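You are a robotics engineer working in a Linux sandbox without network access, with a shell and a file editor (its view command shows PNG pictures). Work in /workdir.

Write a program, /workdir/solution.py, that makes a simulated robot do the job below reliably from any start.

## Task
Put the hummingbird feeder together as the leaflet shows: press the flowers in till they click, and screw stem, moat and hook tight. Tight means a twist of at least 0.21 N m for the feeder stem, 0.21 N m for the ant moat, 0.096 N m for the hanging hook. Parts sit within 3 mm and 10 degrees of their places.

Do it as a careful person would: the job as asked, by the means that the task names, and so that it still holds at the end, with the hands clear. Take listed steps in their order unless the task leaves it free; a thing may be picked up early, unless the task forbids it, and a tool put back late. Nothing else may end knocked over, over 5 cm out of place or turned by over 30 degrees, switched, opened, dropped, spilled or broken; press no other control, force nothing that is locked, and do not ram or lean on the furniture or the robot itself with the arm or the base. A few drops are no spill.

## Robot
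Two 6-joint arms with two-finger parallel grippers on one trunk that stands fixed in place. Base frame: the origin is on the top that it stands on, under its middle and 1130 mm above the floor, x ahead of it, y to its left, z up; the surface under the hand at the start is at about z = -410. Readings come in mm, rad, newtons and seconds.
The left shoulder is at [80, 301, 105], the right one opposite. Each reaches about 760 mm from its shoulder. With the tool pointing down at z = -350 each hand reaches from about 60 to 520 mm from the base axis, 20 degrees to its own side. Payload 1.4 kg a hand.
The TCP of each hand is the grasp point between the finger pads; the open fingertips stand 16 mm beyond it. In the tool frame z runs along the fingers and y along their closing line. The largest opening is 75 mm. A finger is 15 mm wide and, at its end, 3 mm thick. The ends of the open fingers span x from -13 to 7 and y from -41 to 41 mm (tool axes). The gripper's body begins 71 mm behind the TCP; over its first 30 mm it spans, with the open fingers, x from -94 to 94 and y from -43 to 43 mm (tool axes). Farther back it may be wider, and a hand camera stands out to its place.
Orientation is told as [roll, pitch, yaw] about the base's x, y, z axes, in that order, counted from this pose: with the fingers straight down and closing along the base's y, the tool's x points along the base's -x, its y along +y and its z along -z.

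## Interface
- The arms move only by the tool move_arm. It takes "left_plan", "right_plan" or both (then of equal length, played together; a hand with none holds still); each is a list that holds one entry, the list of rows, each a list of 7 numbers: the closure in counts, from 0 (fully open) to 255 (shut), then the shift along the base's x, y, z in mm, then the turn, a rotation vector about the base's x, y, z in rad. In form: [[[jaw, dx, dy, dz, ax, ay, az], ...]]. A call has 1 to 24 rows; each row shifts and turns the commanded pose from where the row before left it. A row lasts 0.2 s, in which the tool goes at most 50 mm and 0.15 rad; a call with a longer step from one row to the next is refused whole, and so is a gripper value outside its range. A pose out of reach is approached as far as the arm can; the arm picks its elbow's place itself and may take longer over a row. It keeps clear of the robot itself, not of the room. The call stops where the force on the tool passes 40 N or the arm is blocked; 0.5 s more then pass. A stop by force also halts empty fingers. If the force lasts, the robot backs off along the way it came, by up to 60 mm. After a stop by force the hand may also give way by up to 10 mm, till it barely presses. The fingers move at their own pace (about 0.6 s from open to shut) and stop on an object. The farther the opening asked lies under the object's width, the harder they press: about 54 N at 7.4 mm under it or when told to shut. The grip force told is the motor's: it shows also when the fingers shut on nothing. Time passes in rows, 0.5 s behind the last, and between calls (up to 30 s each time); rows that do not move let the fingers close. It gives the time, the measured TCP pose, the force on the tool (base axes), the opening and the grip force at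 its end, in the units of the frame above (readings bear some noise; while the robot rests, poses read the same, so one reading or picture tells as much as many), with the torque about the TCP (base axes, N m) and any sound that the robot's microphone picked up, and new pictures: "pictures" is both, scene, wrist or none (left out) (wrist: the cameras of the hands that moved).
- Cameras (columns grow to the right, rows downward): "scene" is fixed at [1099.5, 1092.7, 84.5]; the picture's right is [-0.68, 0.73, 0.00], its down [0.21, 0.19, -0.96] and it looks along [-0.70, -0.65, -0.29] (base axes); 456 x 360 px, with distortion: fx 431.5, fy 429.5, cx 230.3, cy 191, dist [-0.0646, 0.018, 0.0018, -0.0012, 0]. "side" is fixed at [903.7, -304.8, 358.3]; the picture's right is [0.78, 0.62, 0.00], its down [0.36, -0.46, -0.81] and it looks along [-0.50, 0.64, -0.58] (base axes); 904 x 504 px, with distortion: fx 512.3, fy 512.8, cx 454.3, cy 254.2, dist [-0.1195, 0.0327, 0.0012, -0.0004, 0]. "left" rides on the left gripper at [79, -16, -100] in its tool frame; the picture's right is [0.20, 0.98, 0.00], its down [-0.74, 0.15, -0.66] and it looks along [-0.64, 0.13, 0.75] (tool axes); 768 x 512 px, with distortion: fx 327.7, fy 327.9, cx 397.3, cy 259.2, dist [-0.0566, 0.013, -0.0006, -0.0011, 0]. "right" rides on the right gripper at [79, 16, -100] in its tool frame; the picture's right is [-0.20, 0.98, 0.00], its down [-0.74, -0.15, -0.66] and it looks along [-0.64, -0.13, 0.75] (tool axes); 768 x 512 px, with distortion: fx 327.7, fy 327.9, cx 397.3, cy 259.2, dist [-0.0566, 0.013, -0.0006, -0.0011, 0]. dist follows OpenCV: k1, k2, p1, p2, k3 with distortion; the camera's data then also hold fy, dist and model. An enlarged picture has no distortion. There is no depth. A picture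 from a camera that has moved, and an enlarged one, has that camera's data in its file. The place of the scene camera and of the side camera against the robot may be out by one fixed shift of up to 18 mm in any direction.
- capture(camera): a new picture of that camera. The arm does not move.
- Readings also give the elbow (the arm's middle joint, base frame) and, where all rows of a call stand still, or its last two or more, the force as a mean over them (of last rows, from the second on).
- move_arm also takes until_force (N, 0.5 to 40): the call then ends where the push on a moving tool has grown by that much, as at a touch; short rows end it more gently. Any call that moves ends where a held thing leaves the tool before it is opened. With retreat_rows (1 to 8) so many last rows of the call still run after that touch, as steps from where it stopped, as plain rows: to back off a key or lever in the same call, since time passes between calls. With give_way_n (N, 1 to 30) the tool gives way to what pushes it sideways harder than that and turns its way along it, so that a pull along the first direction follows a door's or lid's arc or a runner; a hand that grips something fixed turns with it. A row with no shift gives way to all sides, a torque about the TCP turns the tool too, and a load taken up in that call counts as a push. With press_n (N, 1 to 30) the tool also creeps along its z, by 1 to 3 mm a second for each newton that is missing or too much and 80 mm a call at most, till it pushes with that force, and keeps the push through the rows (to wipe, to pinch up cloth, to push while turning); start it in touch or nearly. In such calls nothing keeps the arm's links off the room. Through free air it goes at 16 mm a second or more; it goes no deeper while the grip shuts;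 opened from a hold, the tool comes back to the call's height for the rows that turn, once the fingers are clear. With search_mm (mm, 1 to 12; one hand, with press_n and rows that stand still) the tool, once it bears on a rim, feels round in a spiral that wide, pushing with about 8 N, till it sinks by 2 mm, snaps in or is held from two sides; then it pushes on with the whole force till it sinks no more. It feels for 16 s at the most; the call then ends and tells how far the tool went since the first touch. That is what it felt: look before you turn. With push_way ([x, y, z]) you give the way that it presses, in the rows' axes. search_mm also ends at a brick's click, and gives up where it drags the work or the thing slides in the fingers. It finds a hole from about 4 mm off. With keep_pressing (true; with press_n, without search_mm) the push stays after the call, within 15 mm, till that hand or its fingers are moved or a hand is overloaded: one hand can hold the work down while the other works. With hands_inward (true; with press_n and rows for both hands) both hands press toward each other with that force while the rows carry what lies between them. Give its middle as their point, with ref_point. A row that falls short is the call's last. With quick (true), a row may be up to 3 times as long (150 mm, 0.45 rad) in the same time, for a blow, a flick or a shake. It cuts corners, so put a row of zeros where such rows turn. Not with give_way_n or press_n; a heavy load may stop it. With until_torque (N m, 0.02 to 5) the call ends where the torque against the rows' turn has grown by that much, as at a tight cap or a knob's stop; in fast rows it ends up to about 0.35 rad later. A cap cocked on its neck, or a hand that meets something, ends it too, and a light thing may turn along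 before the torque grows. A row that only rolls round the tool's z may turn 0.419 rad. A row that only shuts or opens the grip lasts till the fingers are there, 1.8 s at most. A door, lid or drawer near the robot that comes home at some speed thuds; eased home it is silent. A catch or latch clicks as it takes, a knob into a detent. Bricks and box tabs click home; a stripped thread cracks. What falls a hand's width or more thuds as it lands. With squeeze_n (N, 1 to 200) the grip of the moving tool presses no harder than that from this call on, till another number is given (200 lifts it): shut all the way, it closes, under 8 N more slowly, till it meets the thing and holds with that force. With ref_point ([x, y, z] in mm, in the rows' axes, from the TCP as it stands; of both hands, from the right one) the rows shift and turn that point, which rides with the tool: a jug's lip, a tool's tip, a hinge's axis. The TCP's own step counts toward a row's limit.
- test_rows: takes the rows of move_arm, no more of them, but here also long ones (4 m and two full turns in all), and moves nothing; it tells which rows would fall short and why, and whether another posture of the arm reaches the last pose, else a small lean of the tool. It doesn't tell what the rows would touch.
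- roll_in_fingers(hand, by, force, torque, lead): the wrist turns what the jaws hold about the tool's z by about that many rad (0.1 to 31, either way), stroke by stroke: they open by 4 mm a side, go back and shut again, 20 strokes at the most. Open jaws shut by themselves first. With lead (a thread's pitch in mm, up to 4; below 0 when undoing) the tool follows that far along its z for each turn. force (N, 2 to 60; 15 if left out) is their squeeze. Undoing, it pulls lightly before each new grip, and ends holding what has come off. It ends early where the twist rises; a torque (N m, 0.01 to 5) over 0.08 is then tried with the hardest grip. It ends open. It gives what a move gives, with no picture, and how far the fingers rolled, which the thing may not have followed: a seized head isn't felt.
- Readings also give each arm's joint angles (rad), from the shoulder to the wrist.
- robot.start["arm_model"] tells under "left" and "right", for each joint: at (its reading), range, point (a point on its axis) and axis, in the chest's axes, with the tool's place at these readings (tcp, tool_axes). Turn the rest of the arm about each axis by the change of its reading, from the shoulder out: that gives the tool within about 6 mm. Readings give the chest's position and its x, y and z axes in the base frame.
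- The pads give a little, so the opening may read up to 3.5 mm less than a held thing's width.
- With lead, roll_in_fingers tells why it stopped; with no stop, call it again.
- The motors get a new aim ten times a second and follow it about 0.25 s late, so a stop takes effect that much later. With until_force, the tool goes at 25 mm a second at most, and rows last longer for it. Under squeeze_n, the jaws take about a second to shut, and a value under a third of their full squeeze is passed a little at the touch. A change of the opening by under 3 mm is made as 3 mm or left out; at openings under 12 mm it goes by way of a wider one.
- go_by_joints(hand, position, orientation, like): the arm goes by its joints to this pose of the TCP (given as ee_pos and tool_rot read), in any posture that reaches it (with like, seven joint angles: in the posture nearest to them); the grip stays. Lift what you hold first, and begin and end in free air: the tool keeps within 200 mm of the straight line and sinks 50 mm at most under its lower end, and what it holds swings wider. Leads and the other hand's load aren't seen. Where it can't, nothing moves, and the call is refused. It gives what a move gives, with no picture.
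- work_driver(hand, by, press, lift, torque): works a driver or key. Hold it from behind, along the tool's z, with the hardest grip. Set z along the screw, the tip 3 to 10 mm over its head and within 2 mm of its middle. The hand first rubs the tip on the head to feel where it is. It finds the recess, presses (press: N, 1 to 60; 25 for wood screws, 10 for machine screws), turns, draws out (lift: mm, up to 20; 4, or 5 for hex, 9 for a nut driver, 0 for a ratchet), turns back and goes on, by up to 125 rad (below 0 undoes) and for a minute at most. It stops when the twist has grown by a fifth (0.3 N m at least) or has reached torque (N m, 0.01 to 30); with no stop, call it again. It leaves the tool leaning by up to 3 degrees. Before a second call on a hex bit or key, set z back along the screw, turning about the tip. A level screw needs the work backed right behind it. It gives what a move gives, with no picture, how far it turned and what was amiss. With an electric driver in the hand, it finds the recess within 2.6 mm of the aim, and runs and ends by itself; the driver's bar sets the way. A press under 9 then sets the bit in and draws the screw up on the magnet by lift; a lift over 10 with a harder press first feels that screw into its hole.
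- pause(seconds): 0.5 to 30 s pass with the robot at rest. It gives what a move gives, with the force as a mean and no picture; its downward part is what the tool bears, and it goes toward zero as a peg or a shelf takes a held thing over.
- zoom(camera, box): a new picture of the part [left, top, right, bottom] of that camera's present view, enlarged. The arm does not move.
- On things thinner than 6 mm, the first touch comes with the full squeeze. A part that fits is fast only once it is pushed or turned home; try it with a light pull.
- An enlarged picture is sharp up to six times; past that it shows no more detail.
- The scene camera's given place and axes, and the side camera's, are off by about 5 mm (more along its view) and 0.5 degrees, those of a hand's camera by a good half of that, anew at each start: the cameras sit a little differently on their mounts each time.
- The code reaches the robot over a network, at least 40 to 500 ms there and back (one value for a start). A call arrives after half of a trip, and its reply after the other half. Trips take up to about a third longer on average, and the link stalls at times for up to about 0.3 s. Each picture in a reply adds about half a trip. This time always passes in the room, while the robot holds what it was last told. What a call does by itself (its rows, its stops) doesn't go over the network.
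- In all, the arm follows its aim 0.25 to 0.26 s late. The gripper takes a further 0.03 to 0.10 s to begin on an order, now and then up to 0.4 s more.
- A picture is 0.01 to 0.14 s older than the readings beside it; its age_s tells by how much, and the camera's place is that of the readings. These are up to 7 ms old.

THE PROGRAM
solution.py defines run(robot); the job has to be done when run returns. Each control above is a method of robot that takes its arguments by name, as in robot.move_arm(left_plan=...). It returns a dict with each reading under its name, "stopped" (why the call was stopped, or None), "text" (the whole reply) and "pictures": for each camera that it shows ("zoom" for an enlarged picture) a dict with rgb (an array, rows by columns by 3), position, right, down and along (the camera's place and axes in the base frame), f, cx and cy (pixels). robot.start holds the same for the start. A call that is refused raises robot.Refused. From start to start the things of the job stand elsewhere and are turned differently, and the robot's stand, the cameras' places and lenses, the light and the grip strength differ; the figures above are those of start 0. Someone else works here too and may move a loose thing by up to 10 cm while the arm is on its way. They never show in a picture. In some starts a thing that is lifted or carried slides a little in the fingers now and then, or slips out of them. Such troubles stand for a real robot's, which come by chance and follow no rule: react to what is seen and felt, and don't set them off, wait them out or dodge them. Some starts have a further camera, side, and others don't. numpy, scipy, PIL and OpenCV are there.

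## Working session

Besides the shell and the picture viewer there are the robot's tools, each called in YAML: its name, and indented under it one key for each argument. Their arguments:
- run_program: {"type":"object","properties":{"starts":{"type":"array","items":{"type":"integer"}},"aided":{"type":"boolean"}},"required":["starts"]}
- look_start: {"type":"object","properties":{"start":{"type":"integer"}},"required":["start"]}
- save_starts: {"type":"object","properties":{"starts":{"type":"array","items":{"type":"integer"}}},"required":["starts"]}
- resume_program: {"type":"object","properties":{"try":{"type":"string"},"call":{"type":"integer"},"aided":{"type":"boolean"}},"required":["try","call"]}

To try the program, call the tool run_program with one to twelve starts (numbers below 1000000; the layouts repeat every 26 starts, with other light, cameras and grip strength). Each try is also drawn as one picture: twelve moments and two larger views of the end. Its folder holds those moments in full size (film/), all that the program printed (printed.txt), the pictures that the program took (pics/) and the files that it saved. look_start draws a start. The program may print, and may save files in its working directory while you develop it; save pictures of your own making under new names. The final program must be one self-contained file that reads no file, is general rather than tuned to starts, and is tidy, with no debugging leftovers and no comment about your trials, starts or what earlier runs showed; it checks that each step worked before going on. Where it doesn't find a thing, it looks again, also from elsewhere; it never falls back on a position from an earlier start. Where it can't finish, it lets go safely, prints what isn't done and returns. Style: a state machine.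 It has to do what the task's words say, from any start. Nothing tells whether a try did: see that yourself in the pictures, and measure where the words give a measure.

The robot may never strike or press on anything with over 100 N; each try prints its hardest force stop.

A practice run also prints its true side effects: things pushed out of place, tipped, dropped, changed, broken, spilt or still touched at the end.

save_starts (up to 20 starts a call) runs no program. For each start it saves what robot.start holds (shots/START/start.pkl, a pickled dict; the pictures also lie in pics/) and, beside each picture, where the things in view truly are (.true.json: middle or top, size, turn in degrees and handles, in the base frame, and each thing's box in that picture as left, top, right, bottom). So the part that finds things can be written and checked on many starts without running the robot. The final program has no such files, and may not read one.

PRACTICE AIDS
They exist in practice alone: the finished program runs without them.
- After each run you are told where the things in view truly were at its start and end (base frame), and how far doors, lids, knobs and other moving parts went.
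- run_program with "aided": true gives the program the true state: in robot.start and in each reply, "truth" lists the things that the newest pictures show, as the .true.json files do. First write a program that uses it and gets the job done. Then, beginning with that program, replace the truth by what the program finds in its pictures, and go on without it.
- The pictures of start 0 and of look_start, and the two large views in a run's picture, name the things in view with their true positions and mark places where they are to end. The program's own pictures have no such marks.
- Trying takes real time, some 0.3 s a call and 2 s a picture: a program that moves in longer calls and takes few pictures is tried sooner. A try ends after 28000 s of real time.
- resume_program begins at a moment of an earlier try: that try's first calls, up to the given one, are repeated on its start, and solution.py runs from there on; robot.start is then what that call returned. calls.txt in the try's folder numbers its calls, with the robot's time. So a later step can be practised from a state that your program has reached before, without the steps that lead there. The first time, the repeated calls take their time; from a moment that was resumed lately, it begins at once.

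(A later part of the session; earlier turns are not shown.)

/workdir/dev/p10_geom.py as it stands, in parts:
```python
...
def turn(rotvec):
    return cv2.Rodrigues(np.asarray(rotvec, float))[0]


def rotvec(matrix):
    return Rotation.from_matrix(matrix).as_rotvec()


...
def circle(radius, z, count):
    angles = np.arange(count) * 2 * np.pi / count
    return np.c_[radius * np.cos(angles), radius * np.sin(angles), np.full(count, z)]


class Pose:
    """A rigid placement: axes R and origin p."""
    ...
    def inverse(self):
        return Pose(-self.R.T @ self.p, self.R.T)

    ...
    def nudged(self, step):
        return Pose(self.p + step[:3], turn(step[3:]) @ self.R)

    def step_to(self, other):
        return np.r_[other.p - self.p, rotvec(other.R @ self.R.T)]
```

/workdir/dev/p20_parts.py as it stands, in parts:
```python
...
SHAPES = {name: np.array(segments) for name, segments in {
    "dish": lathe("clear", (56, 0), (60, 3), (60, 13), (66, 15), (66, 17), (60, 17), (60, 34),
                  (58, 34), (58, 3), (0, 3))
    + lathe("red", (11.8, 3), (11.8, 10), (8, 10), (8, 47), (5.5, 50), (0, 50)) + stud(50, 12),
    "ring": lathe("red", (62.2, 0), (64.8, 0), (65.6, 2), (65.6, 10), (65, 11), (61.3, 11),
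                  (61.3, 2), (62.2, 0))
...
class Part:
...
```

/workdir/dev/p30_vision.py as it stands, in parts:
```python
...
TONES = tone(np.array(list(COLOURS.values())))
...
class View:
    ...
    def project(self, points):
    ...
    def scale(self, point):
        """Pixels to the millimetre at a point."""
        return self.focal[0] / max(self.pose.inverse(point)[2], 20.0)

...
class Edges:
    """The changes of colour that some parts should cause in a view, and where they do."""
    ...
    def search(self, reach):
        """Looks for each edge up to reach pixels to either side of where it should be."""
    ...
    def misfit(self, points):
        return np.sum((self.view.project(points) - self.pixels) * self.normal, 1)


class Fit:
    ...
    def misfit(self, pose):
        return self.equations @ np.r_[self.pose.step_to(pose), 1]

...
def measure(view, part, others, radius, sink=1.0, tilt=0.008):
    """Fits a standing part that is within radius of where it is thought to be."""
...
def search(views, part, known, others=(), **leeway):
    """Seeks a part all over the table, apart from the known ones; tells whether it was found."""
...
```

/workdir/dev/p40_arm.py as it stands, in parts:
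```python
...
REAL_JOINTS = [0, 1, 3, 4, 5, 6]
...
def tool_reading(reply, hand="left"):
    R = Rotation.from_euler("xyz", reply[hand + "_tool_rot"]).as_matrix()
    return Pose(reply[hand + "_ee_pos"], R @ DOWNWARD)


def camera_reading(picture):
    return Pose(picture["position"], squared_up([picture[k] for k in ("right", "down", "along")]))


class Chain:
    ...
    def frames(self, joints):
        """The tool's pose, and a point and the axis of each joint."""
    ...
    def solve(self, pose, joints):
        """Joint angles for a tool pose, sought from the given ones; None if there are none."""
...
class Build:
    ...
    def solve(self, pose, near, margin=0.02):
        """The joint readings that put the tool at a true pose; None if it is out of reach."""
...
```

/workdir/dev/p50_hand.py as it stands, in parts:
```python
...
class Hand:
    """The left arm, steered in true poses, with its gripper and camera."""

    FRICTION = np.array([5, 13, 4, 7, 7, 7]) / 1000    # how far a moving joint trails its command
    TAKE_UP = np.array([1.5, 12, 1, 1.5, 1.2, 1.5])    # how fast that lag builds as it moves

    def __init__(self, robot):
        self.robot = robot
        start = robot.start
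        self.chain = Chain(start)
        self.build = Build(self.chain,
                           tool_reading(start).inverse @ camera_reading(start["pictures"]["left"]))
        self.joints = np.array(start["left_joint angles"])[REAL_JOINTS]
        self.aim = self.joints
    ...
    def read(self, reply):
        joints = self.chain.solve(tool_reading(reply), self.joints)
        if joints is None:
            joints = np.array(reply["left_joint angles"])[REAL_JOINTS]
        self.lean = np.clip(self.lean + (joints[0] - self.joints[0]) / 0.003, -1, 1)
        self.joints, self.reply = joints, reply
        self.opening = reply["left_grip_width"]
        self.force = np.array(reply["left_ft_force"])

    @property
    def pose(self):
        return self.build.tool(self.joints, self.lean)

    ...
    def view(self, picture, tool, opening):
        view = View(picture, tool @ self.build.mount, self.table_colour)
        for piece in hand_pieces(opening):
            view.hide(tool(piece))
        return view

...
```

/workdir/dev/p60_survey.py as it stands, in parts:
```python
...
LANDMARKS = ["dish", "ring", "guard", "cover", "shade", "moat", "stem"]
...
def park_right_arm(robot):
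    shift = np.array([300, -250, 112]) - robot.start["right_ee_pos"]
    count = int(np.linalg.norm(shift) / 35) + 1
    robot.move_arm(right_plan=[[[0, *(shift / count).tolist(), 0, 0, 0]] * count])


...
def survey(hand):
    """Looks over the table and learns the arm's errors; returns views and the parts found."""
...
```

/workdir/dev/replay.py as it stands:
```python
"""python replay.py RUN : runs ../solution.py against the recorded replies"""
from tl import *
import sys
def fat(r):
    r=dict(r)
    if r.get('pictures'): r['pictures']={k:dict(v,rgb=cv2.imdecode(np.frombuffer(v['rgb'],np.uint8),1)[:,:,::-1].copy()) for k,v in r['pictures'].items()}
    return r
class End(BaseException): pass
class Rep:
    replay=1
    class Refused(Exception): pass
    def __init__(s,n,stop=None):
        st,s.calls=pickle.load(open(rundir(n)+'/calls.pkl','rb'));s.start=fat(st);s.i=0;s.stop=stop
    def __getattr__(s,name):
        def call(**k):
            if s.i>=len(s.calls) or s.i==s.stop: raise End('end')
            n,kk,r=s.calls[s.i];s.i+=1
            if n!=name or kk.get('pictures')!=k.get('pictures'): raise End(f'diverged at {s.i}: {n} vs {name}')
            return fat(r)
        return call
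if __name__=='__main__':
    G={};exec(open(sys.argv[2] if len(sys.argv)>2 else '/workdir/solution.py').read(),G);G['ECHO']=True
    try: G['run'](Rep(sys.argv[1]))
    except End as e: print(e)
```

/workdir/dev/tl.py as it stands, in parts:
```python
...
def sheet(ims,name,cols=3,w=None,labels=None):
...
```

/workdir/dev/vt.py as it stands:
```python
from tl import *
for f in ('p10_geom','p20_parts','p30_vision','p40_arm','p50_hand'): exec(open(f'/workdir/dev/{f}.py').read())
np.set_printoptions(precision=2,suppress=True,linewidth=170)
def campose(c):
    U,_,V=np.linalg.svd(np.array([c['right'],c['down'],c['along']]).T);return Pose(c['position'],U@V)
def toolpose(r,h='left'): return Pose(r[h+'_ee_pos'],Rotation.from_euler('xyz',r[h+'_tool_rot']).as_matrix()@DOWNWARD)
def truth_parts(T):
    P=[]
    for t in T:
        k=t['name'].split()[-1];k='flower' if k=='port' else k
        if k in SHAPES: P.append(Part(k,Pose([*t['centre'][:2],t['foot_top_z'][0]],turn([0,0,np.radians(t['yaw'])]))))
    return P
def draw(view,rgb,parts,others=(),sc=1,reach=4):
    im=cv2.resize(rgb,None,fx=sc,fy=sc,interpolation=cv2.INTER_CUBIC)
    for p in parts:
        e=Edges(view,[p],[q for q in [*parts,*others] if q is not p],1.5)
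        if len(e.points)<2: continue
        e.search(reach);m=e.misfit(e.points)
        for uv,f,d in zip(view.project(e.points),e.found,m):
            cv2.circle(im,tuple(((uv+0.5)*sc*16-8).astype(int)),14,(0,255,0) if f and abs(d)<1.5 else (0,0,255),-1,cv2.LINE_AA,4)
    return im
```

```bash
cd /workdir/runs; cut -c1-215 009_start0/notes.txt | head -50; head -11 009_start29/notes.txt| cut -c1-215 ; grep press 009_start29/notes.txt | cut -c1-200 | head -10
```

```text
[40] survey [7, 5, 4, 1, 1, 4, 5, 4, 3, 2, 3, 4, 4] 12 1.65
[40] survey [7, 5, 4, 1, 1, 4, 5, 4, 3, 2, 3, 4, 4] 12 1.09
[40] errors 3.43 [-0.42 -1.35 -0.    1.43 -0.59 -0.42  0.1  -1.94] [ 0.22  0.71 16.16  2.6 ] [ 1.07 -0.88  2.97] [-0.24 -0.06  0.35]
[40] dish [ 344.46  365.38 -410.  ]
[40] ring [ 259.18  115.08 -410.  ]
[40] guard [ 498.79  173.13 -410.  ]
[40] cover [ 309.39  528.43 -410.  ]
[40] shade [ 368.74  717.96 -410.  ]
[40] moat [ 460.02   13.   -410.  ]
[40] stem [ 472.25  303.09 -410.  ]
[44] settle [-0.   1.1  0.2  0.4] [-0.3  0.6 -0.2  0.3] [-1.1  0.8 -0.4  0.1] [-2.8  0.9 -0.2  0.4]
[48] settle [0.4 0.3 0.1 0.1] [ 0.2 -0.1  0.3  0. ] [-0.1  0.2 -0.1  0.1] [-1.4 -0.1  0.   0.2]
[52] settle [-1.1  1.  -0.1  0.1] [-1.1  1.  -0.6  0.4] [ 0.1 -0.   0.   0.3] [ 0.   0.5 -0.3  0.2]
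[56] settle [-2.6  1.1  0.5  0.5] [-2.4  0.7  0.2  0.4] [-0.6  0.2  0.2  0.1] [-0.9  0.4 -0.1  0.3]
[60] settle [0.9 0.8 0.6 0. ] [-0.6  0.7 -0.5  0. ] [-1.9  0.9 -0.1  0.4] [ 0.1  0.6 -0.2  0.1]
[64] settle [ 1.5 -1.2  0.4  0.1] [ 1.1 -1.  -0.1  0.1] [ 0.8 -0.   0.   0.1] [-0.8  0.4 -0.3  0.2]
[68] settle [-1.   1.1 -1.6  0.6] [-0.7  1.3  0.1  0.3] [-1.   1.3  0.1  0.2] [-0.1  0.8 -0.1  0.3]
[72] settle [ 0.1 -0.6 -0.2  0.3] [-1.8  0.5  0.1  0.3] [-1.6 -0.   0.1  0.2] [-1.3 -0.   0.1  0.1]
[78] press 0 0 2 tip [-2.12  0.86  2.31] F [-0.2  0.3  1.5] T [-0.02, -0.02, 0.01] lag [  2.32  16.28 -14.44  11.93   6.24  -7.17] tau [-0.08 -0.32  0.07  0.14  0.04 -0.01] None
[79] press 0 0 0 tip [-1.91  0.83  2.11] F [-2.   0.4  3.7] T [-0.04, -0.02, 0.04] lag [  2.82  20.92 -14.54   3.39   6.37  -6.68] tau [ 0.01 -0.07  0.86  0.7  -0.01 -0.  ] None
[80] press 0 0 -2 tip [-1.74  0.77  2.  ] F [-2.3  0.5  4.7] T [-0.03, -0.07, 0.02] lag [  2.77  26.38 -16.39  -3.22   6.46  -6.72] tau [ 0.   -0.21  0.97  0.83 -0.01 -0.  ] None
[81] press 0 0 -4 tip [-1.7   0.81  1.97] F [-1.8  0.5  6. ] T [-0.07, -0.05, 0.04] lag [  3.79  29.7  -11.61 -19.31   6.69  -5.7 ] tau [-0.03 -0.85  0.68  0.79  0.01 -0.01] None
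[82] press 0 0 -7 tip [-1.66  0.96  1.86] F [-1.9  0.7  8. ] T [-0.02, -0.07, 0.05] lag [  3.36  37.16 -12.79 -32.62   5.88  -5.12] tau [-0.09 -1.38  0.67  0.94  0.04 -0.02] None
[83] press 0 0 -10 tip [-1.73  1.02  1.74] F [-1.9  0.9 11.7] T [-0.03, -0.07, 0.05] lag [  2.62  44.68 -14.39 -45.57   5.17  -6.85] tau [-0.15 -2.48  0.54  1.17  0.08 -0.03] None
[84] press 0 0 -15 tip [-1.83  0.98  1.61] F [-2.1  0.1 14.2] T [-0.03, -0.1, 0.01] lag [  2.93  55.75 -12.84 -72.19   5.6   -6.52] tau [ 0.11 -3.22  0.44  1.36 -0.08  0.01] None
[85] press 0 0 -20 tip [-1.91  0.92  1.37] F [-1.9  0.3 17.7] T [0.0, -0.14, 0.01] lag [  2.92  66.29 -11.33 -98.23   6.05  -6.5 ] tau [ 0.04 -4.35  0.22  1.59 -0.04 -0.  ] None
[86] press 0 0 -26 tip [-2.27  1.03  1.34] F [-2.   1.3 20.3] T [-0.03, -0.14, 0.03] lag [   2.38   81.3   -15.46 -124.14    5.57   -7.  ] tau [-0.27 -4.97  0.27  1.9   0.13 -0.04] None
[87] press 0 0 -32 tip [-2.4  1.   1.2] F [-2.   0.7 24.4] T [-0.1, -0.14, 0.05] lag [   2.65   94.7   -16.51 -152.48    6.06   -6.68] tau [-0.08 -6.26  0.03  2.24  0.02 -0.02] None
[93] press 0 0.30 2 tip [-0.45 -0.38  2.1 ] F [-1.2  0.4  2.5] T [-0.03, 0.0, 0.01] lag [-1.54 13.53 -6.16  0.2  -1.23 -2.65] tau [-0.04 -0.11  0.54  0.26  0.02 -0.01] None
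[94] press 0 0.30 0 tip [-0.55 -0.38  1.9 ] F [-2.2 -0.3  7.2] T [0.02, -0.01, 0.01] lag [ -1.88  20.48 -11.74  -3.16  -1.27  -3.  ] tau [ 0.25 -1.12  0.78  0.35 -0.16  0.04] None
[95] press 0 0.30 -2 tip [-0.62 -0.39  1.81] F [-2.4  0.4 13.5] T [0.0, 0.06, 0.03] lag [ -1.74  27.93 -14.33 -13.02  -1.09  -2.9 ] tau [ 0.04 -2.86  0.69  0.29 -0.05  0.01] None
[96] press 0 0.30 -4 tip [-0.69 -0.4   1.71] F [-3.6  0.5 15.7] T [0.06, 0.04, 0.01] lag [ -1.66  35.34 -17.31 -22.44  -0.93  -2.87] tau [ 0.09 -2.91  1.22  0.56 -0.09  0.02] None
[97] press 0 0.30 -7 tip [-0.59 -0.45  1.41] F [-4.2  2.1 20.3] T [0.02, 0.05, 0.02] lag [ -1.42  45.72 -20.85 -36.29  -0.68  -2.69] tau [-0.37 -3.83  1.5   0.73  0.16 -0.05] None
[98] press 0 0.30 -10 tip [-0.71 -0.47  1.22] F [-4.9  0.5 22. ] T [0.04, 0.06, -0.02] lag [ -1.6   56.49 -23.68 -53.21  -0.74  -3.89] tau [ 0.19 -4.17  1.61  0.83 -0.16  0.03] None
[99] press 0 0.30 -15 tip [-0.81 -0.45  0.93] F [-6.3  0.7 27.1] T [0.04, 0.08, 0.02] lag [ -0.67  74.28 -29.96 -77.73   0.11  -2.13] tau [ 0.22 -4.98  2.13  1.19 -0.19  0.04] None
[100] press 0 0.30 -20 tip [-1.09 -0.5   0.64] F [-6.8  1.2 33.5] T [0.05, 0.13, 0.02] lag [  -1.09   91.73  -34.19 -106.94    0.2    -3.61] tau [ 0.1  -6.61  2.19  1.38 -0.14  0.03] None
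[106] press 1.20 0 2 tip [-3.15 -0.09  2.08] F [-0.6  0.1  0.7] T [0.03, -0.01, -0.02] lag [ -1.    14.13 -12.67   5.42   0.75  -6.73] tau [ 0.01  0.1   0.28  0.17 -0.02 -0.03] None
[107] press 1.20 0 0 tip [-3.07 -0.01  1.98] F [-1.   0.4  4.2] T [0.05, -0.02, 0.02] lag [ -1.25  20.41 -15.81  -0.85   0.31  -5.96] tau [-0.06 -0.73  0.37  0.37 -0.11 -0.05] None
[108] press 1.20 0 -2 tip [-3.07 -0.06  1.87] F [-1.6  0.7  5.8] T [0.03, -0.05, 0.02] lag [ -1.4   24.61 -11.   -18.82   0.38  -7.02] tau [-0.11 -0.88  0.62  0.58 -0.13 -0.08] None
[109] press 1.20 0 -4 tip [-3.11 -0.12  1.77] F [-1.8  0.8  8. ] T [0.06, -0.05, 0.01] lag [ -1.54  30.66 -13.99 -25.45   0.82  -6.1 ] tau [-0.13 -1.43  0.64  0.7  -0.2  -0.1 ] None
[110] press 1.20 0 -7 tip [-3.21 -0.23  1.67] F [-1.4  1.5 10.2] T [0.05, -0.06, 0.03] lag [  0.04  39.82 -19.57 -33.92   3.95  -5.35] tau [-0.38 -2.27  0.39  0.69 -0.16 -0.1 ] None
[111] press 1.20 0 -10 tip [-3.45 -0.32  1.15] F [-2.3  0.6 13.2] T [0.11, -0.06, 0.04] lag [  2.35  45.14 -16.1  -53.01   8.79  -2.64] tau [-0.03 -2.74  0.7   1.02 -0.46 -0.12] None
[112] press 1.20 0 -15 tip [-3.54 -0.53  1.04] F [-2.9  2.4 16.7] T [0.14, -0.1, 0.04] lag [  2.48  58.2  -15.95 -80.55  10.45  -0.  ] tau [-0.56 -3.39  0.94  1.38 -0.29 -0.2 ] None
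[113] press 1.20 0 -20 tip [-3.74 -1.08  0.93] F [-2.7  1.3 19.5] T [0.13, -0.1, 0.03] lag [   2.94   70.35  -15.04 -108.43   14.98    5.27] tau [-0.22 -4.38  0.69  1.49 -0.61 -0.18] None
[114] press 1.20 0 -26 tip [-3.87 -1.2   0.72] F [-3.2  3.1 24.9] T [0.21, -0.11, 0.09] lag [   3.34   84.79  -14.19 -141.63   17.01    6.66] tau [-0.75 -5.65  0.81  1.98 -0.52 -0.28] None
[115] press 1.20 0 -32 tip [-4.02 -1.27  0.51] F [-3.4  3.5 28.9] T [0.24, -0.1, 0.11] lag [   7.99   98.28  -14.48 -171.95   25.9    11.01] tau [-0.86 -6.72  0.77  2.33 -0.66 -0.32] None
[40] survey [7, 5, 2, 1, 1, 2, 5, 3, 3, 4, 3, 4, 5] 12 1.83
[40] survey [7, 5, 2, 1, 1, 2, 6, 3, 3, 4, 3, 4, 5] 12 1.19
[40] errors 3.49 [-0.66 -1.26  0.    1.31 -0.79 -0.39  1.39 -1.12] [ 0.42  0.8  17.98  1.88] [ 0.02  1.09 -0.51] [-0.45  0.07  0.11]
[40] dish [ 313.53  324.47 -410.  ]
[40] ring [ 292.21   45.71 -410.  ]
[40] guard [ 500.16  121.8  -410.  ]
[40] cover [ 291.94  536.9  -410.  ]
[40] shade [ 363.52  735.86 -410.  ]
[40] moat [ 517.05    5.01 -410.  ]
[40] stem [ 432.88  265.96 -410.  ]
[44] settle [-0.1 -0.3 -0.8  0.4] [-2.2  0.1  0.2  0.6] [-1.2  0.3 -0.1  0.2] [ 0.7  0.1 -0.2  0.3]
[78] press 0 0 2 tip [-2.13  0.25  2.65] F [-1.5 -0.4  3.8] T [0.01, -0.02, -0.01] lag [-2.7  14.77 -7.05 -6.89  0.25 -8.87] tau [ 0.29 -0.52  0.44  0.52 -0.18  0.04] None
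[79] press 0 0 0 tip [-2.02  0.19  2.53] F [-1.7  0.1  4.9] T [0.01, -0.05, -0.03] lag [ -2.73  17.71  -2.27 -21.61   0.38  -8.89] tau [ 0.16 -0.68  0.56  0.67 -0.11  0.02] None
[80] press 0 0 -2 tip [-2.03  0.19  2.42] F [-2.7 -0.1  5.6] T [0.0, -0.04, 0.02] lag [ -2.72  24.79  -9.43 -22.53   0.4   -8.88] tau [ 0.33 -0.44  0.95  0.93 -0.2   0.05] None
[81] press 0 0 -4 tip [-2.01  0.21  2.41] F [-1.4  0.1  6.8] T [-0.02, -0.09, 0.04] lag [ -2.76  28.75  -6.99 -34.93   0.51  -8.91] tau [ 0.12 -1.42  0.32  0.71 -0.1   0.02] None
[82] press 0 0 -7 tip [-2.1   0.24  2.29] F [-1.  -0.3  9.8] T [-0.02, -0.11, 0.04] lag [ -2.7   36.1   -8.53 -47.74   0.64  -8.85] tau [ 0.2  -2.61 -0.07  0.76 -0.16  0.04] None
[83] press 0 0 -10 tip [-2.2   0.21  2.17] F [-1.7  1.  11. ] T [-0.01, -0.08, -0.03] lag [ -2.88  42.69  -8.15 -62.7    0.8   -9.03] tau [-0.12 -2.43  0.39  1.12  0.02 -0.01] None
[84] press 0 0 -15 tip [-2.3   0.23  2.03] F [-2.8  1.  14.9] T [0.0, -0.08, -0.03] lag [ -2.69  53.22  -6.38 -89.     1.04  -8.82] tau [-0.   -3.1   0.69  1.66 -0.07  0.01] None
[85] press 0 0 -20 tip [-2.34  0.19  2.2 ] F [-2.5  0.7 16.9] T [-0.01, -0.14, 0.01] lag [  -2.93   66.71  -10.85 -109.02    1.26   -9.05] tau [ 0.06 -3.92  0.4   1.73 -0.11  0.02] None
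[86] press 0 0 -26 tip [-2.42  0.27  1.97] F [-2.5 -0.1 20.3] T [-0.03, -0.1, -0.06] lag [  -3.39   79.63  -10.72 -138.07    0.6    -9.48] tau [ 0.31 -5.1   0.09  1.96 -0.27  0.06] None
[87] press 0 0 -32 tip [-2.59  0.15  1.72] F [-1.9 -0.4 23.4] T [0.0, -0.15, 0.01] lag [  -2.92   90.81   -7.51 -169.46    1.87   -8.98] tau [ 0.34 -6.41 -0.4   2.1  -0.3   0.07] None
```

```bash
cd /workdir/runs; ls 009_start29/film; cd ../dev; python -c "
from tl import *
import glob
f=sorted(glob.glob('../runs/009_start29/film/*'))[5:12]+sorted(glob.glob('../runs/008_start0/film/*'))[7:12]
sheet([cv2.imread(x)[:,:,::-1] for x in f],'f1',cols=4,w=450,labels=[x[8:].replace('film/','') for x in f])
from replay import *
r=Rep('9_29')
for i,(n,k,x) in enumerate(r.calls):
    if i>72 and x.get('truth'): print(i,[t['centre'] for t in x['truth'] if 'stem' in t['name'] or 'guard' in t['name']])
"
```

```text
00_0s.png
01_11s.png
02_33s.png
03_44s.png
04_60s.png
05_85s.png
06_100s.png
07_112s.png
08_125s.png
09_139s.png
10_166s.png
11_183s.png
73 [[494.0, 123.0, -402.0], [430.0, 266.0, -361.0]]
74 [[494.0, 123.0, -402.0], [430.0, 266.0, -361.0]]
75 [[494.0, 123.0, -402.0], [430.0, 266.0, -361.0]]
76 [[494.0, 123.0, -402.0], [430.0, 266.0, -361.0]]
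77 [[494.0, 123.0, -402.0], [430.0, 266.0, -361.0]]
78 [[494.0, 123.0, -402.0], [430.0, 266.0, -361.0]]
79 [[494.0, 123.0, -402.0], [430.0, 266.0, -361.0]]
80 [[494.0, 123.0, -402.0], [430.0, 266.0, -361.0]]
81 [[494.0, 123.0, -402.0], [430.0, 266.0, -361.0]]
82 [[494.0, 123.0, -402.0], [430.0, 266.0, -361.0]]
83 [[494.0, 123.0, -402.0], [430.0, 266.0, -361.0]]
84 [[494.0, 123.0, -402.0], [430.0, 266.0, -361.0]]
85 [[494.0, 123.0, -402.0], [430.0, 266.0, -361.0]]
86 [[494.0, 123.0, -402.0], [430.0, 266.0, -361.0]]
87 [[494.0, 123.0, -402.0], [430.0, 266.0, -361.0]]
88 [[494.0, 123.0, -402.0], [430.0, 266.0, -361.0]]
89 [[494.0, 123.0, -402.0], [430.0, 266.0, -361.0]]
90 [[507.0, 188.0, -402.0], [430.0, 266.0, -361.0]]
91 [[507.0, 188.0, -402.0], [430.0, 266.0, -361.0]]
92 [[507.0, 188.0, -402.0], [430.0, 266.0, -361.0]]
93 [[507.0, 188.0, -402.0], [430.0, 266.0, -361.0]]
94 [[507.0, 188.0, -402.0], [430.0, 266.0, -361.0]]
95 [[507.0, 188.0, -402.0], [430.0, 266.0, -361.0]]
96 [[507.0, 188.0, -402.0], [430.0, 266.0, -361.0]]
97 [[507.0, 188.0, -402.0], [430.0, 266.0, -361.0]]
98 [[507.0, 188.0, -402.0], [430.0, 266.0, -361.0]]
99 [[507.0, 188.0, -402.0], [430.0, 266.0, -361.0]]
100 [[507.0, 188.0, -402.0], [430.0, 266.0, -361.0]]
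101 [[507.0, 188.0, -402.0], [430.0, 266.0, -361.0]]
102 [[507.0, 188.0, -402.0], [430.0, 266.0, -361.0]]
103 [[507.0, 188.0, -402.0], [450.0, 263.0, -360.0]]
104 [[507.0, 188.0, -402.0], [452.0, 262.0, -361.0]]
105 [[507.0, 188.0, -402.0], [490.0, 252.0, -398.0]]
106 [[507.0, 188.0, -402.0], [491.0, 252.0, -398.0]]
107 [[507.0, 188.0, -402.0], [491.0, 252.0, -398.0]]
108 [[507.0, 188.0, -402.0], [491.0, 252.0, -398.0]]
109 [[507.0, 188.0, -402.0], [491.0, 252.0, -398.0]]
110 [[507.0, 188.0, -402.0], [491.0, 252.0, -398.0]]
111 [[507.0, 188.0, -402.0], [491.0, 252.0, -398.0]]
112 [[507.0, 188.0, -402.0], [491.0, 252.0, -398.0]]
113 [[507.0, 188.0, -402.0], [491.0, 252.0, -398.0]]
114 [[507.0, 188.0, -402.0], [491.0, 252.0, -398.0]]
115 [[507.0, 188.0, -402.0], [491.0, 252.0, -398.0]]
```

View /workdir/pics/f1.png

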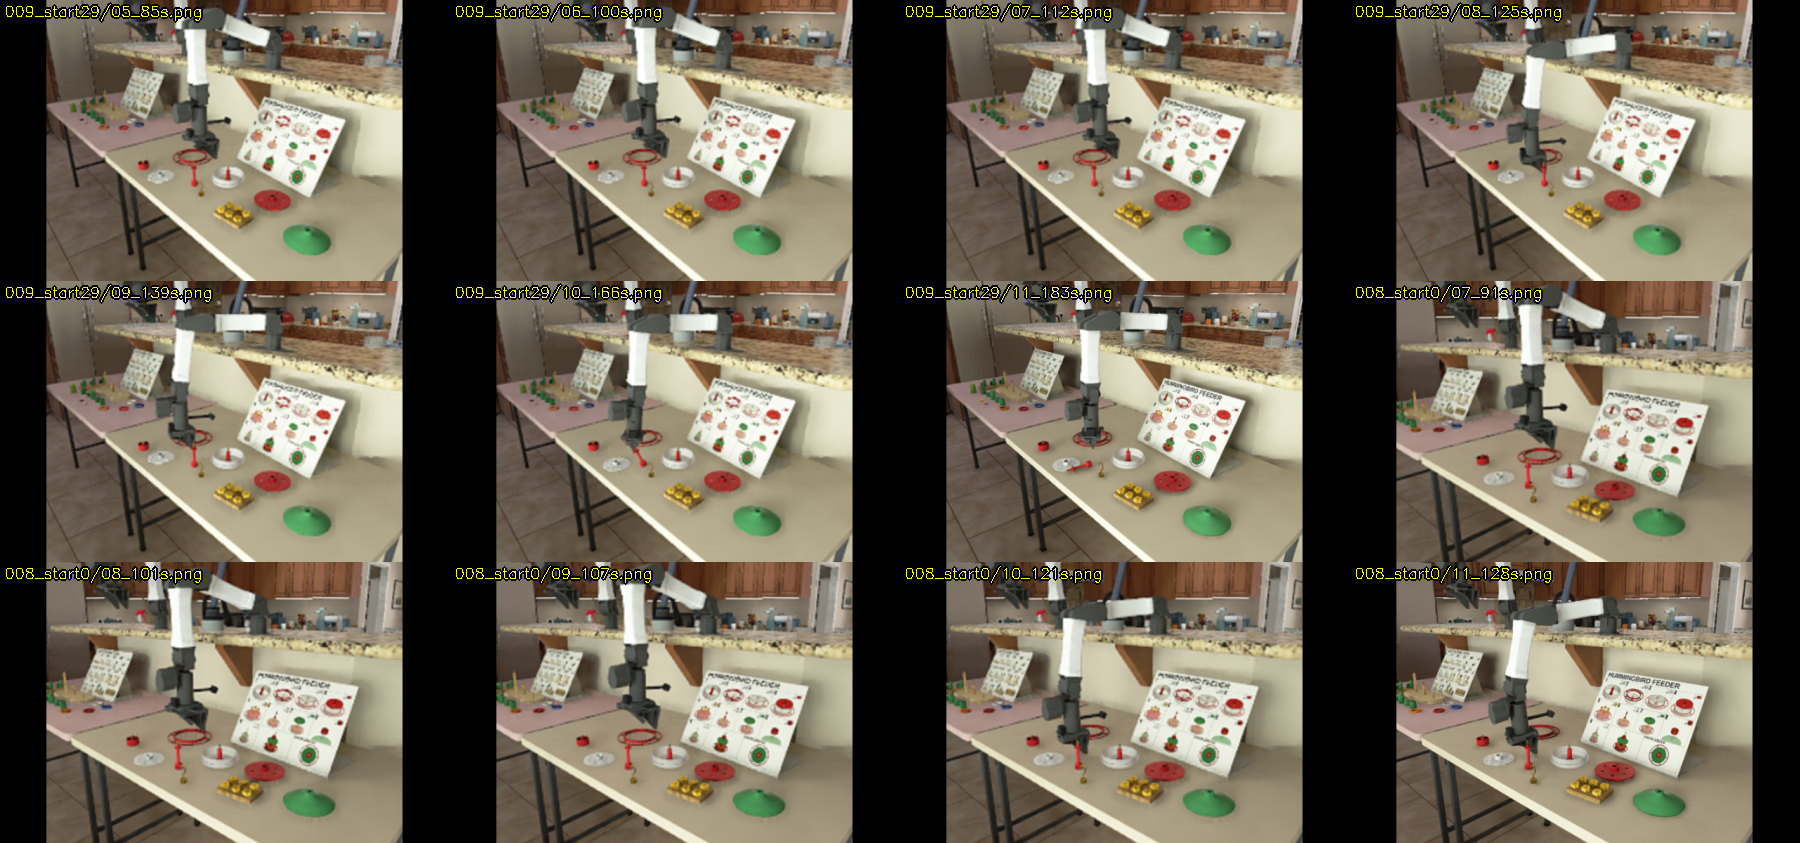

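```bash
cd /workdir/dev; cat > an16.py <<'E'
from vt import *
from replay import Rep,fat
for run in ('9_0','9_29'):
    r=Rep(run);H=Hand(r);C=H.chain
    QJ=[];QE=[]
    for i,(n,k,x) in enumerate(r.calls):
        if n!='move_arm': continue
        qj=np.array(x['left_joint angles'])[REAL_JOINTS];qe=C.solve(tool_reading(x),qj);QJ.append(qj);QE.append(qe)
        if run=='9_0' and (40<=i<52 or 78<=i<87): print(i,(qj*1000).round().astype(int),((qe-qj)*1000).round(1),x['left_ee_pos'],x['left_tool_rot'],(C.pose(qj).p-x['left_ee_pos']).round(1))
    print(np.std(np.array(QE)-QJ,0)*1000)
    D=[]
    for n,k,x in r.calls:
        if n=='move_arm' and x.get('pictures'):
            qj=np.array(x['left_joint angles'])[REAL_JOINTS];c=camera_reading(x['pictures']['left'])
            a=C.pose(qj).inverse@c;b=tool_reading(x).inverse@c;D.append(np.r_[a.p,rotvec(a.R)*1000,b.p,rotvec(b.R)*1000])
    print(np.std(D,0))
E
python an16.py
```

```text
40 [ 169 1272 1883    5 1574   28] [ 0.2 -1.6  0.6  1.7  0.3  0.1] [336.5, 252.1, -302.2] [0.004, 0.019, -0.141] [ 0.   0.  -0.5]
41 [ 171 1271 1888   -3 1574   28] [-0.1 -1.2  1.7 -0.8  0.4  1.9] [336.2, 251.6, -302.6] [0.004, 0.014, -0.141] [ 0.1 -0.  -0.3]
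42 [ 169 1271 1894  -10 1573   23] [-1.2 -1.9  1.7 -1.2 -0.5 -0.2] [335.5, 252.6, -302.8] [0.002, 0.012, -0.145] [-0.3 -0.2 -0.4]
43 [ 169 1271 1892    0 1573   24] [ 1.1 -0.7  1.  -0.7 -0.7  1.1] [333.7, 252.1, -302.6] [0.002, 0.021, -0.145] [ 0.1  0.5 -0.1]
44 [ 150 1246 1960  -47 1573    9] [-0.3 -1.8  2.1 -1.7 -0.4 -0.3] [323.3, 260.2, -298.4] [0.002, 0.016, -0.141] [-0.1 -0.  -0.4]
45 [ 155 1243 1965  -52 1573   10] [ 0.9 -0.3  0.6 -0.6 -0.4  0.9] [322.9, 258.5, -298.2] [0.002, 0.014, -0.145] [ 0.   0.3 -0.1]
46 [ 150 1244 1967  -58 1573    9] [ 1.1 -0.7  1.4 -0.  -0.3  0.1] [322.8, 259.9, -298.6] [0.002, 0.012, -0.142] [ 0.4  0.3 -0.2]
47 [ 152 1244 1969  -54 1571   10] [ 0.4 -0.3 -0.5  0.4 -0.4  1.4] [321.4, 259.3, -298.5] [0.0, 0.017, -0.141] [-0.2  0.3 -0.1]
48 [ 171 1269 1901  -12 1571   26] [-0.2 -2.1  1.2 -1.5 -0.6 -0.2] [333.6, 251.6, -302.4] [0.0, 0.014, -0.145] [-0.6  0.1 -0.5]
49 [ 171 1272 1894   -5 1573   31] [ 0.2 -1.3  0.8  0.2 -0.8 -0.9] [333.6, 251.6, -302.9] [0.002, 0.019, -0.141] [-0.1  0.2 -0.4]
50 [ 173 1269 1897  -10 1573   31] [ 0.9 -1.3 -0.9  1.9 -0.7  1.9] [334.8, 250.5, -302.3] [0.002, 0.014, -0.141] [-0.4  0.5 -0.4]
51 [ 171 1269 1897  -10 1573   24] [-0.2 -0.3 -1.1  1.1 -0.5 -0.2] [334.9, 251.8, -302.6] [0.002, 0.014, -0.147] [-0.4  0.1 -0.1]
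78 [ 215 1662 1365  133 1573   31] [ 0.  -0.2 -0.3  1.2 -0.8  1. ] [374.5, 230.1, -395.1] [0.002, 0.019, -0.183] [ 0.1  0.2 -0.1]
79 [ 215 1665 1356  145 1573   31] [ 0.1 -0.9  2.1 -3.6 -0.9  1.1] [374.7, 230.0, -395.2] [0.002, 0.022, -0.183] [-0.2  0.3  0. ]
80 [ 215 1669 1346  157 1573   31] [-0.9 -0.2 -1.7  1.5 -1.1  0.1] [374.9, 230.3, -395.2] [0.002, 0.03, -0.183] [-0.6  0.  -0.2]
81 [ 215 1674 1332  173 1573   31] [-0.5 -0.6 -0.4  0.7 -0.3 -0.5] [375.0, 230.3, -395.3] [0.003, 0.037, -0.184] [-0.3 -0.  -0.2]
82 [ 215 1679 1319  188 1573   31] [ 0.  -1.   0.2  0.5  0.4  1. ] [375.0, 230.2, -395.4] [0.004, 0.044, -0.183] [-0.3  0.  -0.3]
83 [ 215 1688 1293  220 1573   31] [-0.2 -0.8  1.2 -1.7 -0.1  0.7] [375.1, 230.2, -395.5] [0.004, 0.058, -0.183] [-0.3  0.  -0.1]
84 [ 215 1698 1267  248 1573   31] [-0.2 -0.7  0.8  0.6 -0.5  0.7] [375.2, 230.1, -395.7] [0.004, 0.072, -0.183] [ 0.2  0.  -0.2]
85 [ 215 1710 1237  283 1573   31] [ 0.4 -2.6  4.5 -3.2 -0.   1.2] [375.0, 230.0, -395.7] [0.005, 0.087, -0.183] [ 0.1  0.2 -0.4]
86 [ 215 1721 1206  316 1573   31] [ 0.1 -1.3  4.3 -1.3 -0.5  0.9] [375.1, 230.0, -395.8] [0.005, 0.103, -0.183] [ 1.  -0.1 -0.1]
[0.74 0.75 1.27 1.45 0.73 0.86]
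[0.65 0.68 0.24 0.96 1.32 1.04 0.69 0.61 0.23 1.   0.98 0.93]
[0.74 0.83 1.3  1.4  0.79 1.01]
[0.9  0.96 0.33 0.92 1.04 1.   0.9  0.77 0.19 1.13 1.36 1.02]
```

```bash
cd /workdir/dev; cat > an16.py <<'E'
from vt import *
from replay import Rep,fat
np.set_printoptions(precision=0)
for run in ('9_0','9_29'):
    r=Rep(run);H=Hand(r);C=H.chain
    cmd=C.pose(H.joints);A=[];Q=[]
    for i,(n,k,x) in enumerate(r.calls[:72]):
        if n!='move_arm' or 'left_plan' not in k: continue
        for w in k['left_plan'][0]: cmd=cmd.nudged(np.array(w[1:]))
        qj=np.array(x['left_joint angles'])[REAL_JOINTS]
        if i>=39: A.append(C.solve(cmd,qj));Q.append(qj)
    A=np.array(A)*1000;Q=np.array(Q)*1000
    for j in range(6):
        print(j,'da ',' '.join('%4d'%round(v) for v in np.diff(A[:,j])[1:]));print('  dq ',' '.join('%4d'%round(v) for v in np.diff(Q[:,j])[1:]));print('  lag',' '.join('%4d'%round(v) for v in (A-Q)[2:,j]))
E
python an16.py
```

```text
0 da    -4    4  -26    9   -6    6   20    0    0   -5    4   -3    4   -1    5    0   -2    0  -15    0    0    7   10    0    0    0  -51    0    5   -1
  dq    -2    0  -19    5   -5    2   19    0    2   -2    2   -4    4    0    3    0    0    0   -5    0   -3    5    2    1    0    0  -38   -5    3    0
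  lag    1    5   -2    2    0    4    5    5    3    0    2    3    3    3    5    5    3    3   -7   -6   -3   -1    7    6    6    5   -7   -2    0   -1
1 da    -8    1  -29    0   12    4   35    0  -26    0  -14   26    0    0   20    0  -18   -8   40    0  -13    3  -33    0    5    8  -53    2    6    2
  dq     0    0  -25   -3    1    0   25    3   -3    0  -18    2    0    2   17    4    0    0   10    2    0    0  -10   -7    0    0  -41    0    0    0
  lag  -15  -14  -17  -14   -4    0   10    6  -16  -16  -12   12   12   10   13    9   -9  -17   13   10   -2    0  -23  -16  -11   -3  -15  -13   -7   -5
2 da     0   -8   85    0   -1   -3  -73    0    5    2  -12   -4    0    0    8    3   -3   -5  -39    9    0   -1   43   -1   -3   -5   49   -5   -3   -1
  dq     6   -2   68    5    2    2  -68   -7    3    0   -2   -1   -2   -4    2    5   -1   -2  -44    0    6    5   29    9    0   -2   42    2    0    0
  lag    0   -6   12    7    4   -1   -7    1    3    5   -4   -7   -5   -1    5    3    1   -2    4   12    6    0   14    4    1   -2    5   -2   -5   -6
3 da     1   13  -66    0    1    8   50   -1  -12   -2   35   -2   -3    3  -35    1    7   -5   38  -12   -4    4  -28    2    0    0    0   13    0   -1
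  dq    -7   10  -47   -5   -6    4   42    7   -5    0   22    0   -2    4  -23   -7    7   -3   29   -1   -6   -1  -12   -7    0   -2   -4    6    0    0
  lag    1    4  -15  -10   -3    1   10    2   -5   -6    7    4    3    2  -10   -2   -2   -4    4   -6   -4    1  -15   -7   -7   -5    0    6    6    5
4 da    -5    0    0    0    0    0    3    4    0    0   -1   -6    0    3    4   -1    0    0    0    0    0   -1   -5    5    0    1    4   -6   -4    0
  dq    -1    0    0    0    0   -2    0    2    0    0    1   -3    0    0    2    0   -2    2    0    0    0    1   -3    2   -2    0    5   -2   -1    1
  lag   -3   -4   -3   -3   -3   -1    2    4    4    4    2   -1   -2    2    4    3    5    3    2    2    2    0   -2    1    3    4    3   -2   -5   -6
5 da    -9   10  -27    4   -1    4   26    0   -3  -10   14  -10   -5    4   14    0    0   -2  -15   -4    0    0   21   -4   -2    5  -54    0    3   -1
  dq    -5    1  -15    1   -1    1   16    5    0   -7    9   -2   -3   -2    5    0    4   -2   -3    0   -4    0   11   -2   -2    2  -38   -4    0    0
  lag   -3    6   -6   -3   -4   -1    9    4    1   -2    3   -5   -6    0    9    9    5    6   -6  -10   -6   -6    4    2    2    5  -11   -7   -4   -5
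0 da    -4    5  -26    4    5   -7   28    0   -4   -2    7   -1   -1   -1    8    0    0    0  -16    2    3   -2   14   -3    1   -3  -45    4    3   -3
  dq    -4    4  -20    0    4   -2   19    2   -2   -1    3   -2    0    0    4    2   -2    2   -7   -2    2    0    8   -1    1   -5  -38    0    1    0
  lag    2    3   -3    0    1   -4    5    2    1    0    3    4    3    1    5    3    5    3   -6   -2   -1   -3    3    1    1    3   -5   -1    1   -1
1 da     0    0  -26    0    9   -1   42  -23    0    9  -25    0    0    0   46    0  -26    0   40    0   -6  -16  -21    0    0    0  -40    0    0    0
  dq     2   -2  -21   -4    0    0   27   -2    0    0   -9   -3   -2    0   17    6   -2    0    9    3    0    0  -12    0   -2   -3  -39    0   -2    0
  lag  -14  -12  -16  -13   -4   -4   11  -10  -11   -2  -18  -15  -13  -13   16   10  -14  -14   16   13    8   -9  -18  -18  -16  -13  -14  -14  -12  -12
2 da     2   -3   80    1   -5   -4  -69    0    1    7  -15    4    5   -2    6   -8    0   -1  -39    0    1    7   42    0    0   -8   48   -3   -3   -2
  dq     0    0   69    7    2   -2  -68   -5   -2    6  -11    0    4    0    8   -5    0   -2  -36    0   -4    0   40    2    5   -3   42    0    0    0
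  lag    1   -1    9    3   -3   -5   -6   -1    1    2   -2    1    2    1   -2   -5   -5   -4   -7   -7   -1    5    7    5    1   -5    2   -1   -4   -6
3 da   -13    0  -50   -1    4   11   44    0  -13    1   34  -14   11   -2  -34   15  -13   14   25   -2   -8   -3  -25    0    3   11   -7   -2    8    0
  dq    -5   -7  -41   -7   -3    5   46    7   -4  -10   38  -16    7    2  -37   16  -12    7   26    0    0    0  -26    0   -4    7   -1   -6    2   -2
  lag   -8   -1  -10   -5    2    8    6   -1  -10    1   -2    0    4   -1    3    2    1    7    7    4   -4   -7   -6   -6    1    5   -1    3    9   11
4 da     2    6   -1   -5    0   -3   -4    3    3    1    3    0   -1   -3   -1    3   -1   -1    2   -1    1   -3    3   -1   -1   -1    5    0    2   -3
  dq     0    3    2   -2    0    0   -2    0    0    0    2   -2    0    2   -2    2    0   -2    0    0    2   -2    2    0    0   -2    2    0    0    0
  lag    3    5    3    0   -1   -4   -5   -2    1    3    3    5    5   -1    0    1   -1    0    2    1    0   -1    0   -1   -2    0    3    3    5    2
5 da     0    6  -22    1    0    0   33  -11   -3    5    9   -1  -11    0    7    8    3  -14   -5    7    0   -2   15   -3    1   -3  -49    0    8    2
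  dq    -5    2  -16    2   -2    0   24   -5   -3    1    4    3   -3    0    0    0    9  -11   -3    1    0    0    9   -2    0    0  -38   -5    2    3
  lag   -2    1   -5   -6   -5   -5    4   -3   -2    2    6    2   -6   -7    0    8    2   -1   -2    3    3    1    7    6    7    4   -8   -3    4    3
```

```bash
cd /workdir/dev; python - <<'E'
s=open('p50_hand.py').read()
s=s.replace('''    FRICTION = np.array([5, 13, 4, 7, 7, 7]) / 1000    # how far a moving joint trails its command
    TAKE_UP = np.array([1.5, 12, 1, 1.5, 1.2, 1.5])    # how fast that lag builds as it moves
''','''    FRICTION = np.array([5, 14, 5, 6, 5, 6]) / 1000    # how far a joint trails its command
    TAKE_UP = np.array([0.3, 8, 0.1, 0.1, 0.4, 0.2])   # how fast that lag builds as it moves
    STIFFNESS = np.array([80, 80, 80, 10, 10, 10])     # N m per rad
''')
s=s.replace('''        joints = self.chain.solve(tool_reading(reply), self.joints)
        if joints is None:
            joints = np.array(reply["left_joint angles"])[REAL_JOINTS]
''','''        joints = np.array(reply["left_joint angles"])[REAL_JOINTS]
        tool, points, axes = self.chain.frames(joints)
        slopes = np.vstack([np.cross(axes, tool.p - points).T / 0.15, axes.T / 0.001])
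        error = tool.step_to(tool_reading(reply)) / np.repeat([0.15, 0.001], 3)
        joints += np.linalg.solve(slopes.T @ slopes + np.eye(6) / 0.0007 ** 2, slopes.T @ error)
''')
open('p50_hand.py','w').write(s)
E
cat > rp.py <<'E'
from replay import *
def program(echo=True):
    G={};exec(''.join(open(f).read() for f in sorted(glob.glob('/workdir/dev/p[0-9][0-9]_*.py'))+['/workdir/dev/d00_dev.py']),G);G['ECHO']=echo;return G
globals().update({k:v for k,v in program().items() if not k.startswith('__')})
def truth_parts(T):
    P=[]
    for t in T:
        k=t['name'].split()[-1];k='flower' if k=='port' else k
        if k in SHAPES and k!='holder': P.append(Part(k,Pose([*t['centre'][:2],t['foot_top_z'][0]],turn([0,0,np.radians(t['yaw'])]))))
    return P
def draw(view,rgb,parts,others=(),sc=1,reach=4):
    im=cv2.resize(rgb,None,fx=sc,fy=sc,interpolation=cv2.INTER_CUBIC)
    for p in parts:
        e=Edges(view,[p],[q for q in [*parts,*others] if q is not p],1.5)
        if len(e.points)<2: continue
        e.search(reach);m=e.misfit(e.points)
        for uv,f,d in zip(view.project(e.points),e.found,m):
            cv2.circle(im,tuple(((uv+0.5)*sc*16-8).astype(int)),14,(0,255,0) if f and abs(d)<1.5 else (0,0,255),-1,cv2.LINE_AA,4)
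    return im
E
cat > an17.py <<'E'
from rp import *
import collections
RES=collections.defaultdict(list)
for run in sys.argv[1:]:
    r=Rep(run);park_right_arm(r);H=Hand(r);views,parts=survey(H);T=truth_parts(r.start['truth'])
    print(H.build.errors[0],np.degrees(H.build.errors[1:9]),H.build.errors[9:13]*1000,H.build.errors[13:16],np.degrees(H.build.errors[16:]))
    A=np.array([p.pose.p[:2] for p in parts]);B=np.array([[t for t in T if t.kind==p.kind][0].pose.p[:2] for p in parts])
    a=(A-A.mean(0))@[1,1j];b=(B-B.mean(0))@[1,1j];g=np.vdot(b,a)/np.vdot(b,b);print('scale',abs(g).round(4),'rot',np.degrees(np.angle(g)).round(2),'res',np.abs(a-g*b))
    for v in views:
        for p in parts:
            q=Part(p.kind,p.pose);O=[x for x in parts if x is not p];f=measure(v,q,O,0,5,0.02)
            if f.share>0.7:
                RES[p.kind,'pose'].append([*(q.pose.p-p.pose.p),v.scale(p.pose.p)])
                e=Edges(v,[p],O,1.0);e.search(4);loc=p.pose.inverse(e.points);rr=np.hypot(loc[:,0],loc[:,1])
                inward=np.sign(np.sum(e.change*(TONES[0]-TONES[int(p.shape[0,6])]),1))
                m=-e.misfit(e.points)*inward
                for k,d in zip(zip(rr.round(1)[e.found],loc[:,2].round(1)[e.found]),m[e.found]): RES[p.kind,k].append((d,v.scale(p.pose.p)))
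for kind in LANDMARKS:
    P=np.array(RES[kind,'pose']);print(kind,len(P),'mean',P.mean(0),'sd',P.std(0))
    print('    ',' '.join(f"({k[1][0]},{k[1][1]}):{np.median(np.array(x)[:,0]):+.2f}" for k,x in sorted(((k,x) for k,x in RES.items() if k[0]==kind and k[1]!='pose'),key=lambda t:t[0][1]) if len(x)>150))
E
python an17.py 9_0 9_29
```

```text
[0] survey [7, 5, 4, 1, 1, 4, 5, 4, 3, 2, 3, 4, 4] 12 1.66
[0] survey [7, 4, 4, 1, 1, 4, 5, 4, 3, 2, 3, 4, 4] 12 1.10
3.6191342260034007 [-0.41 -1.34 -0.    1.45 -0.58 -0.45  0.08 -1.95] [ 0.19  0.71 16.12  2.61] [ 1.03 -0.95  2.98] [-0.26 -0.05  0.34]
scale 1.0039 rot 0.06 res [0.51 0.51 1.37 0.94 1.4  0.79 0.32]
[0] survey [7, 5, 2, 1, 1, 2, 5, 3, 3, 4, 3, 4, 5] 12 1.83
[0] survey [7, 5, 2, 1, 1, 2, 6, 3, 3, 4, 3, 4, 6] 12 1.18
3.382470841168946 [-0.67 -1.24  0.    1.26 -0.79 -0.37  1.4  -1.12] [ 0.43  0.79 18.16  1.92] [ 0.03  1.07 -0.49] [-0.45  0.06  0.1 ]
scale 1.0043 rot 0.45 res [1.24 0.92 1.77 1.05 1.78 0.7  0.93]
dish 16 mean [ 0.07  0.78 -1.11  1.26] sd [1.18 1.97 1.67 0.32]
     (2.9,50.0):-0.08 (2.9,61.0):+0.14 (8.0,47.0):+0.34 (11.8,3.0):+0.71 (11.8,10.0):+0.10 (60.0,34.0):-0.27 (66.0,15.0):-0.22 (66.0,17.0):+0.20
ring 10 mean [-0.19  0.37  1.12  1.13] sd [0.48 0.98 1.21 0.27]
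     (61.3,2.0):-0.77 (61.3,11.0):-0.46 (62.2,0.0):-0.26 (64.8,0.0):+0.20 (65.0,11.0):+0.68 (65.6,2.0):+0.42 (65.6,10.0):+0.11 (86.0,0.0):+0.02 (86.0,5.0):+0.19 (89.0,5.0):+0.49 (90.0,0.0):+0.70 (90.0,4.0):+0.70
guard 17 mean [ 0.02 -0.09  0.54  1.06] sd [1.12 1.34 1.3  0.26]
     (8.5,0.0):-2.97 (52.0,0.0):-0.66 (52.0,3.0):+0.10
cover 12 mean [-0.33 -0.08  0.35  1.16] sd [0.81 0.92 1.41 0.32]
     (63.0,10.0):-1.20 (64.0,6.0):+0.21 (64.0,9.0):+0.24
shade 8 mean [-0.16 -0.25 -0.56  0.89] sd [0.54 0.97 1.39 0.19]
     (69.0,0.0):-0.34 (69.0,1.5):-0.19
moat 13 mean [ 6.42 -5.47 -8.4   0.94] sd [2.71 3.06 3.71 0.17]
     (23.5,26.0):-0.26 (24.0,3.0):-0.86 (24.0,25.5):-0.95
stem 17 mean [ 2.29  1.19 -5.48  1.04] sd [1.69 2.28 2.59 0.2 ]
     (11.0,73.0):-0.47 (11.0,75.0):-0.25 (12.5,0.0):-0.41 (13.0,15.0):-0.45
```

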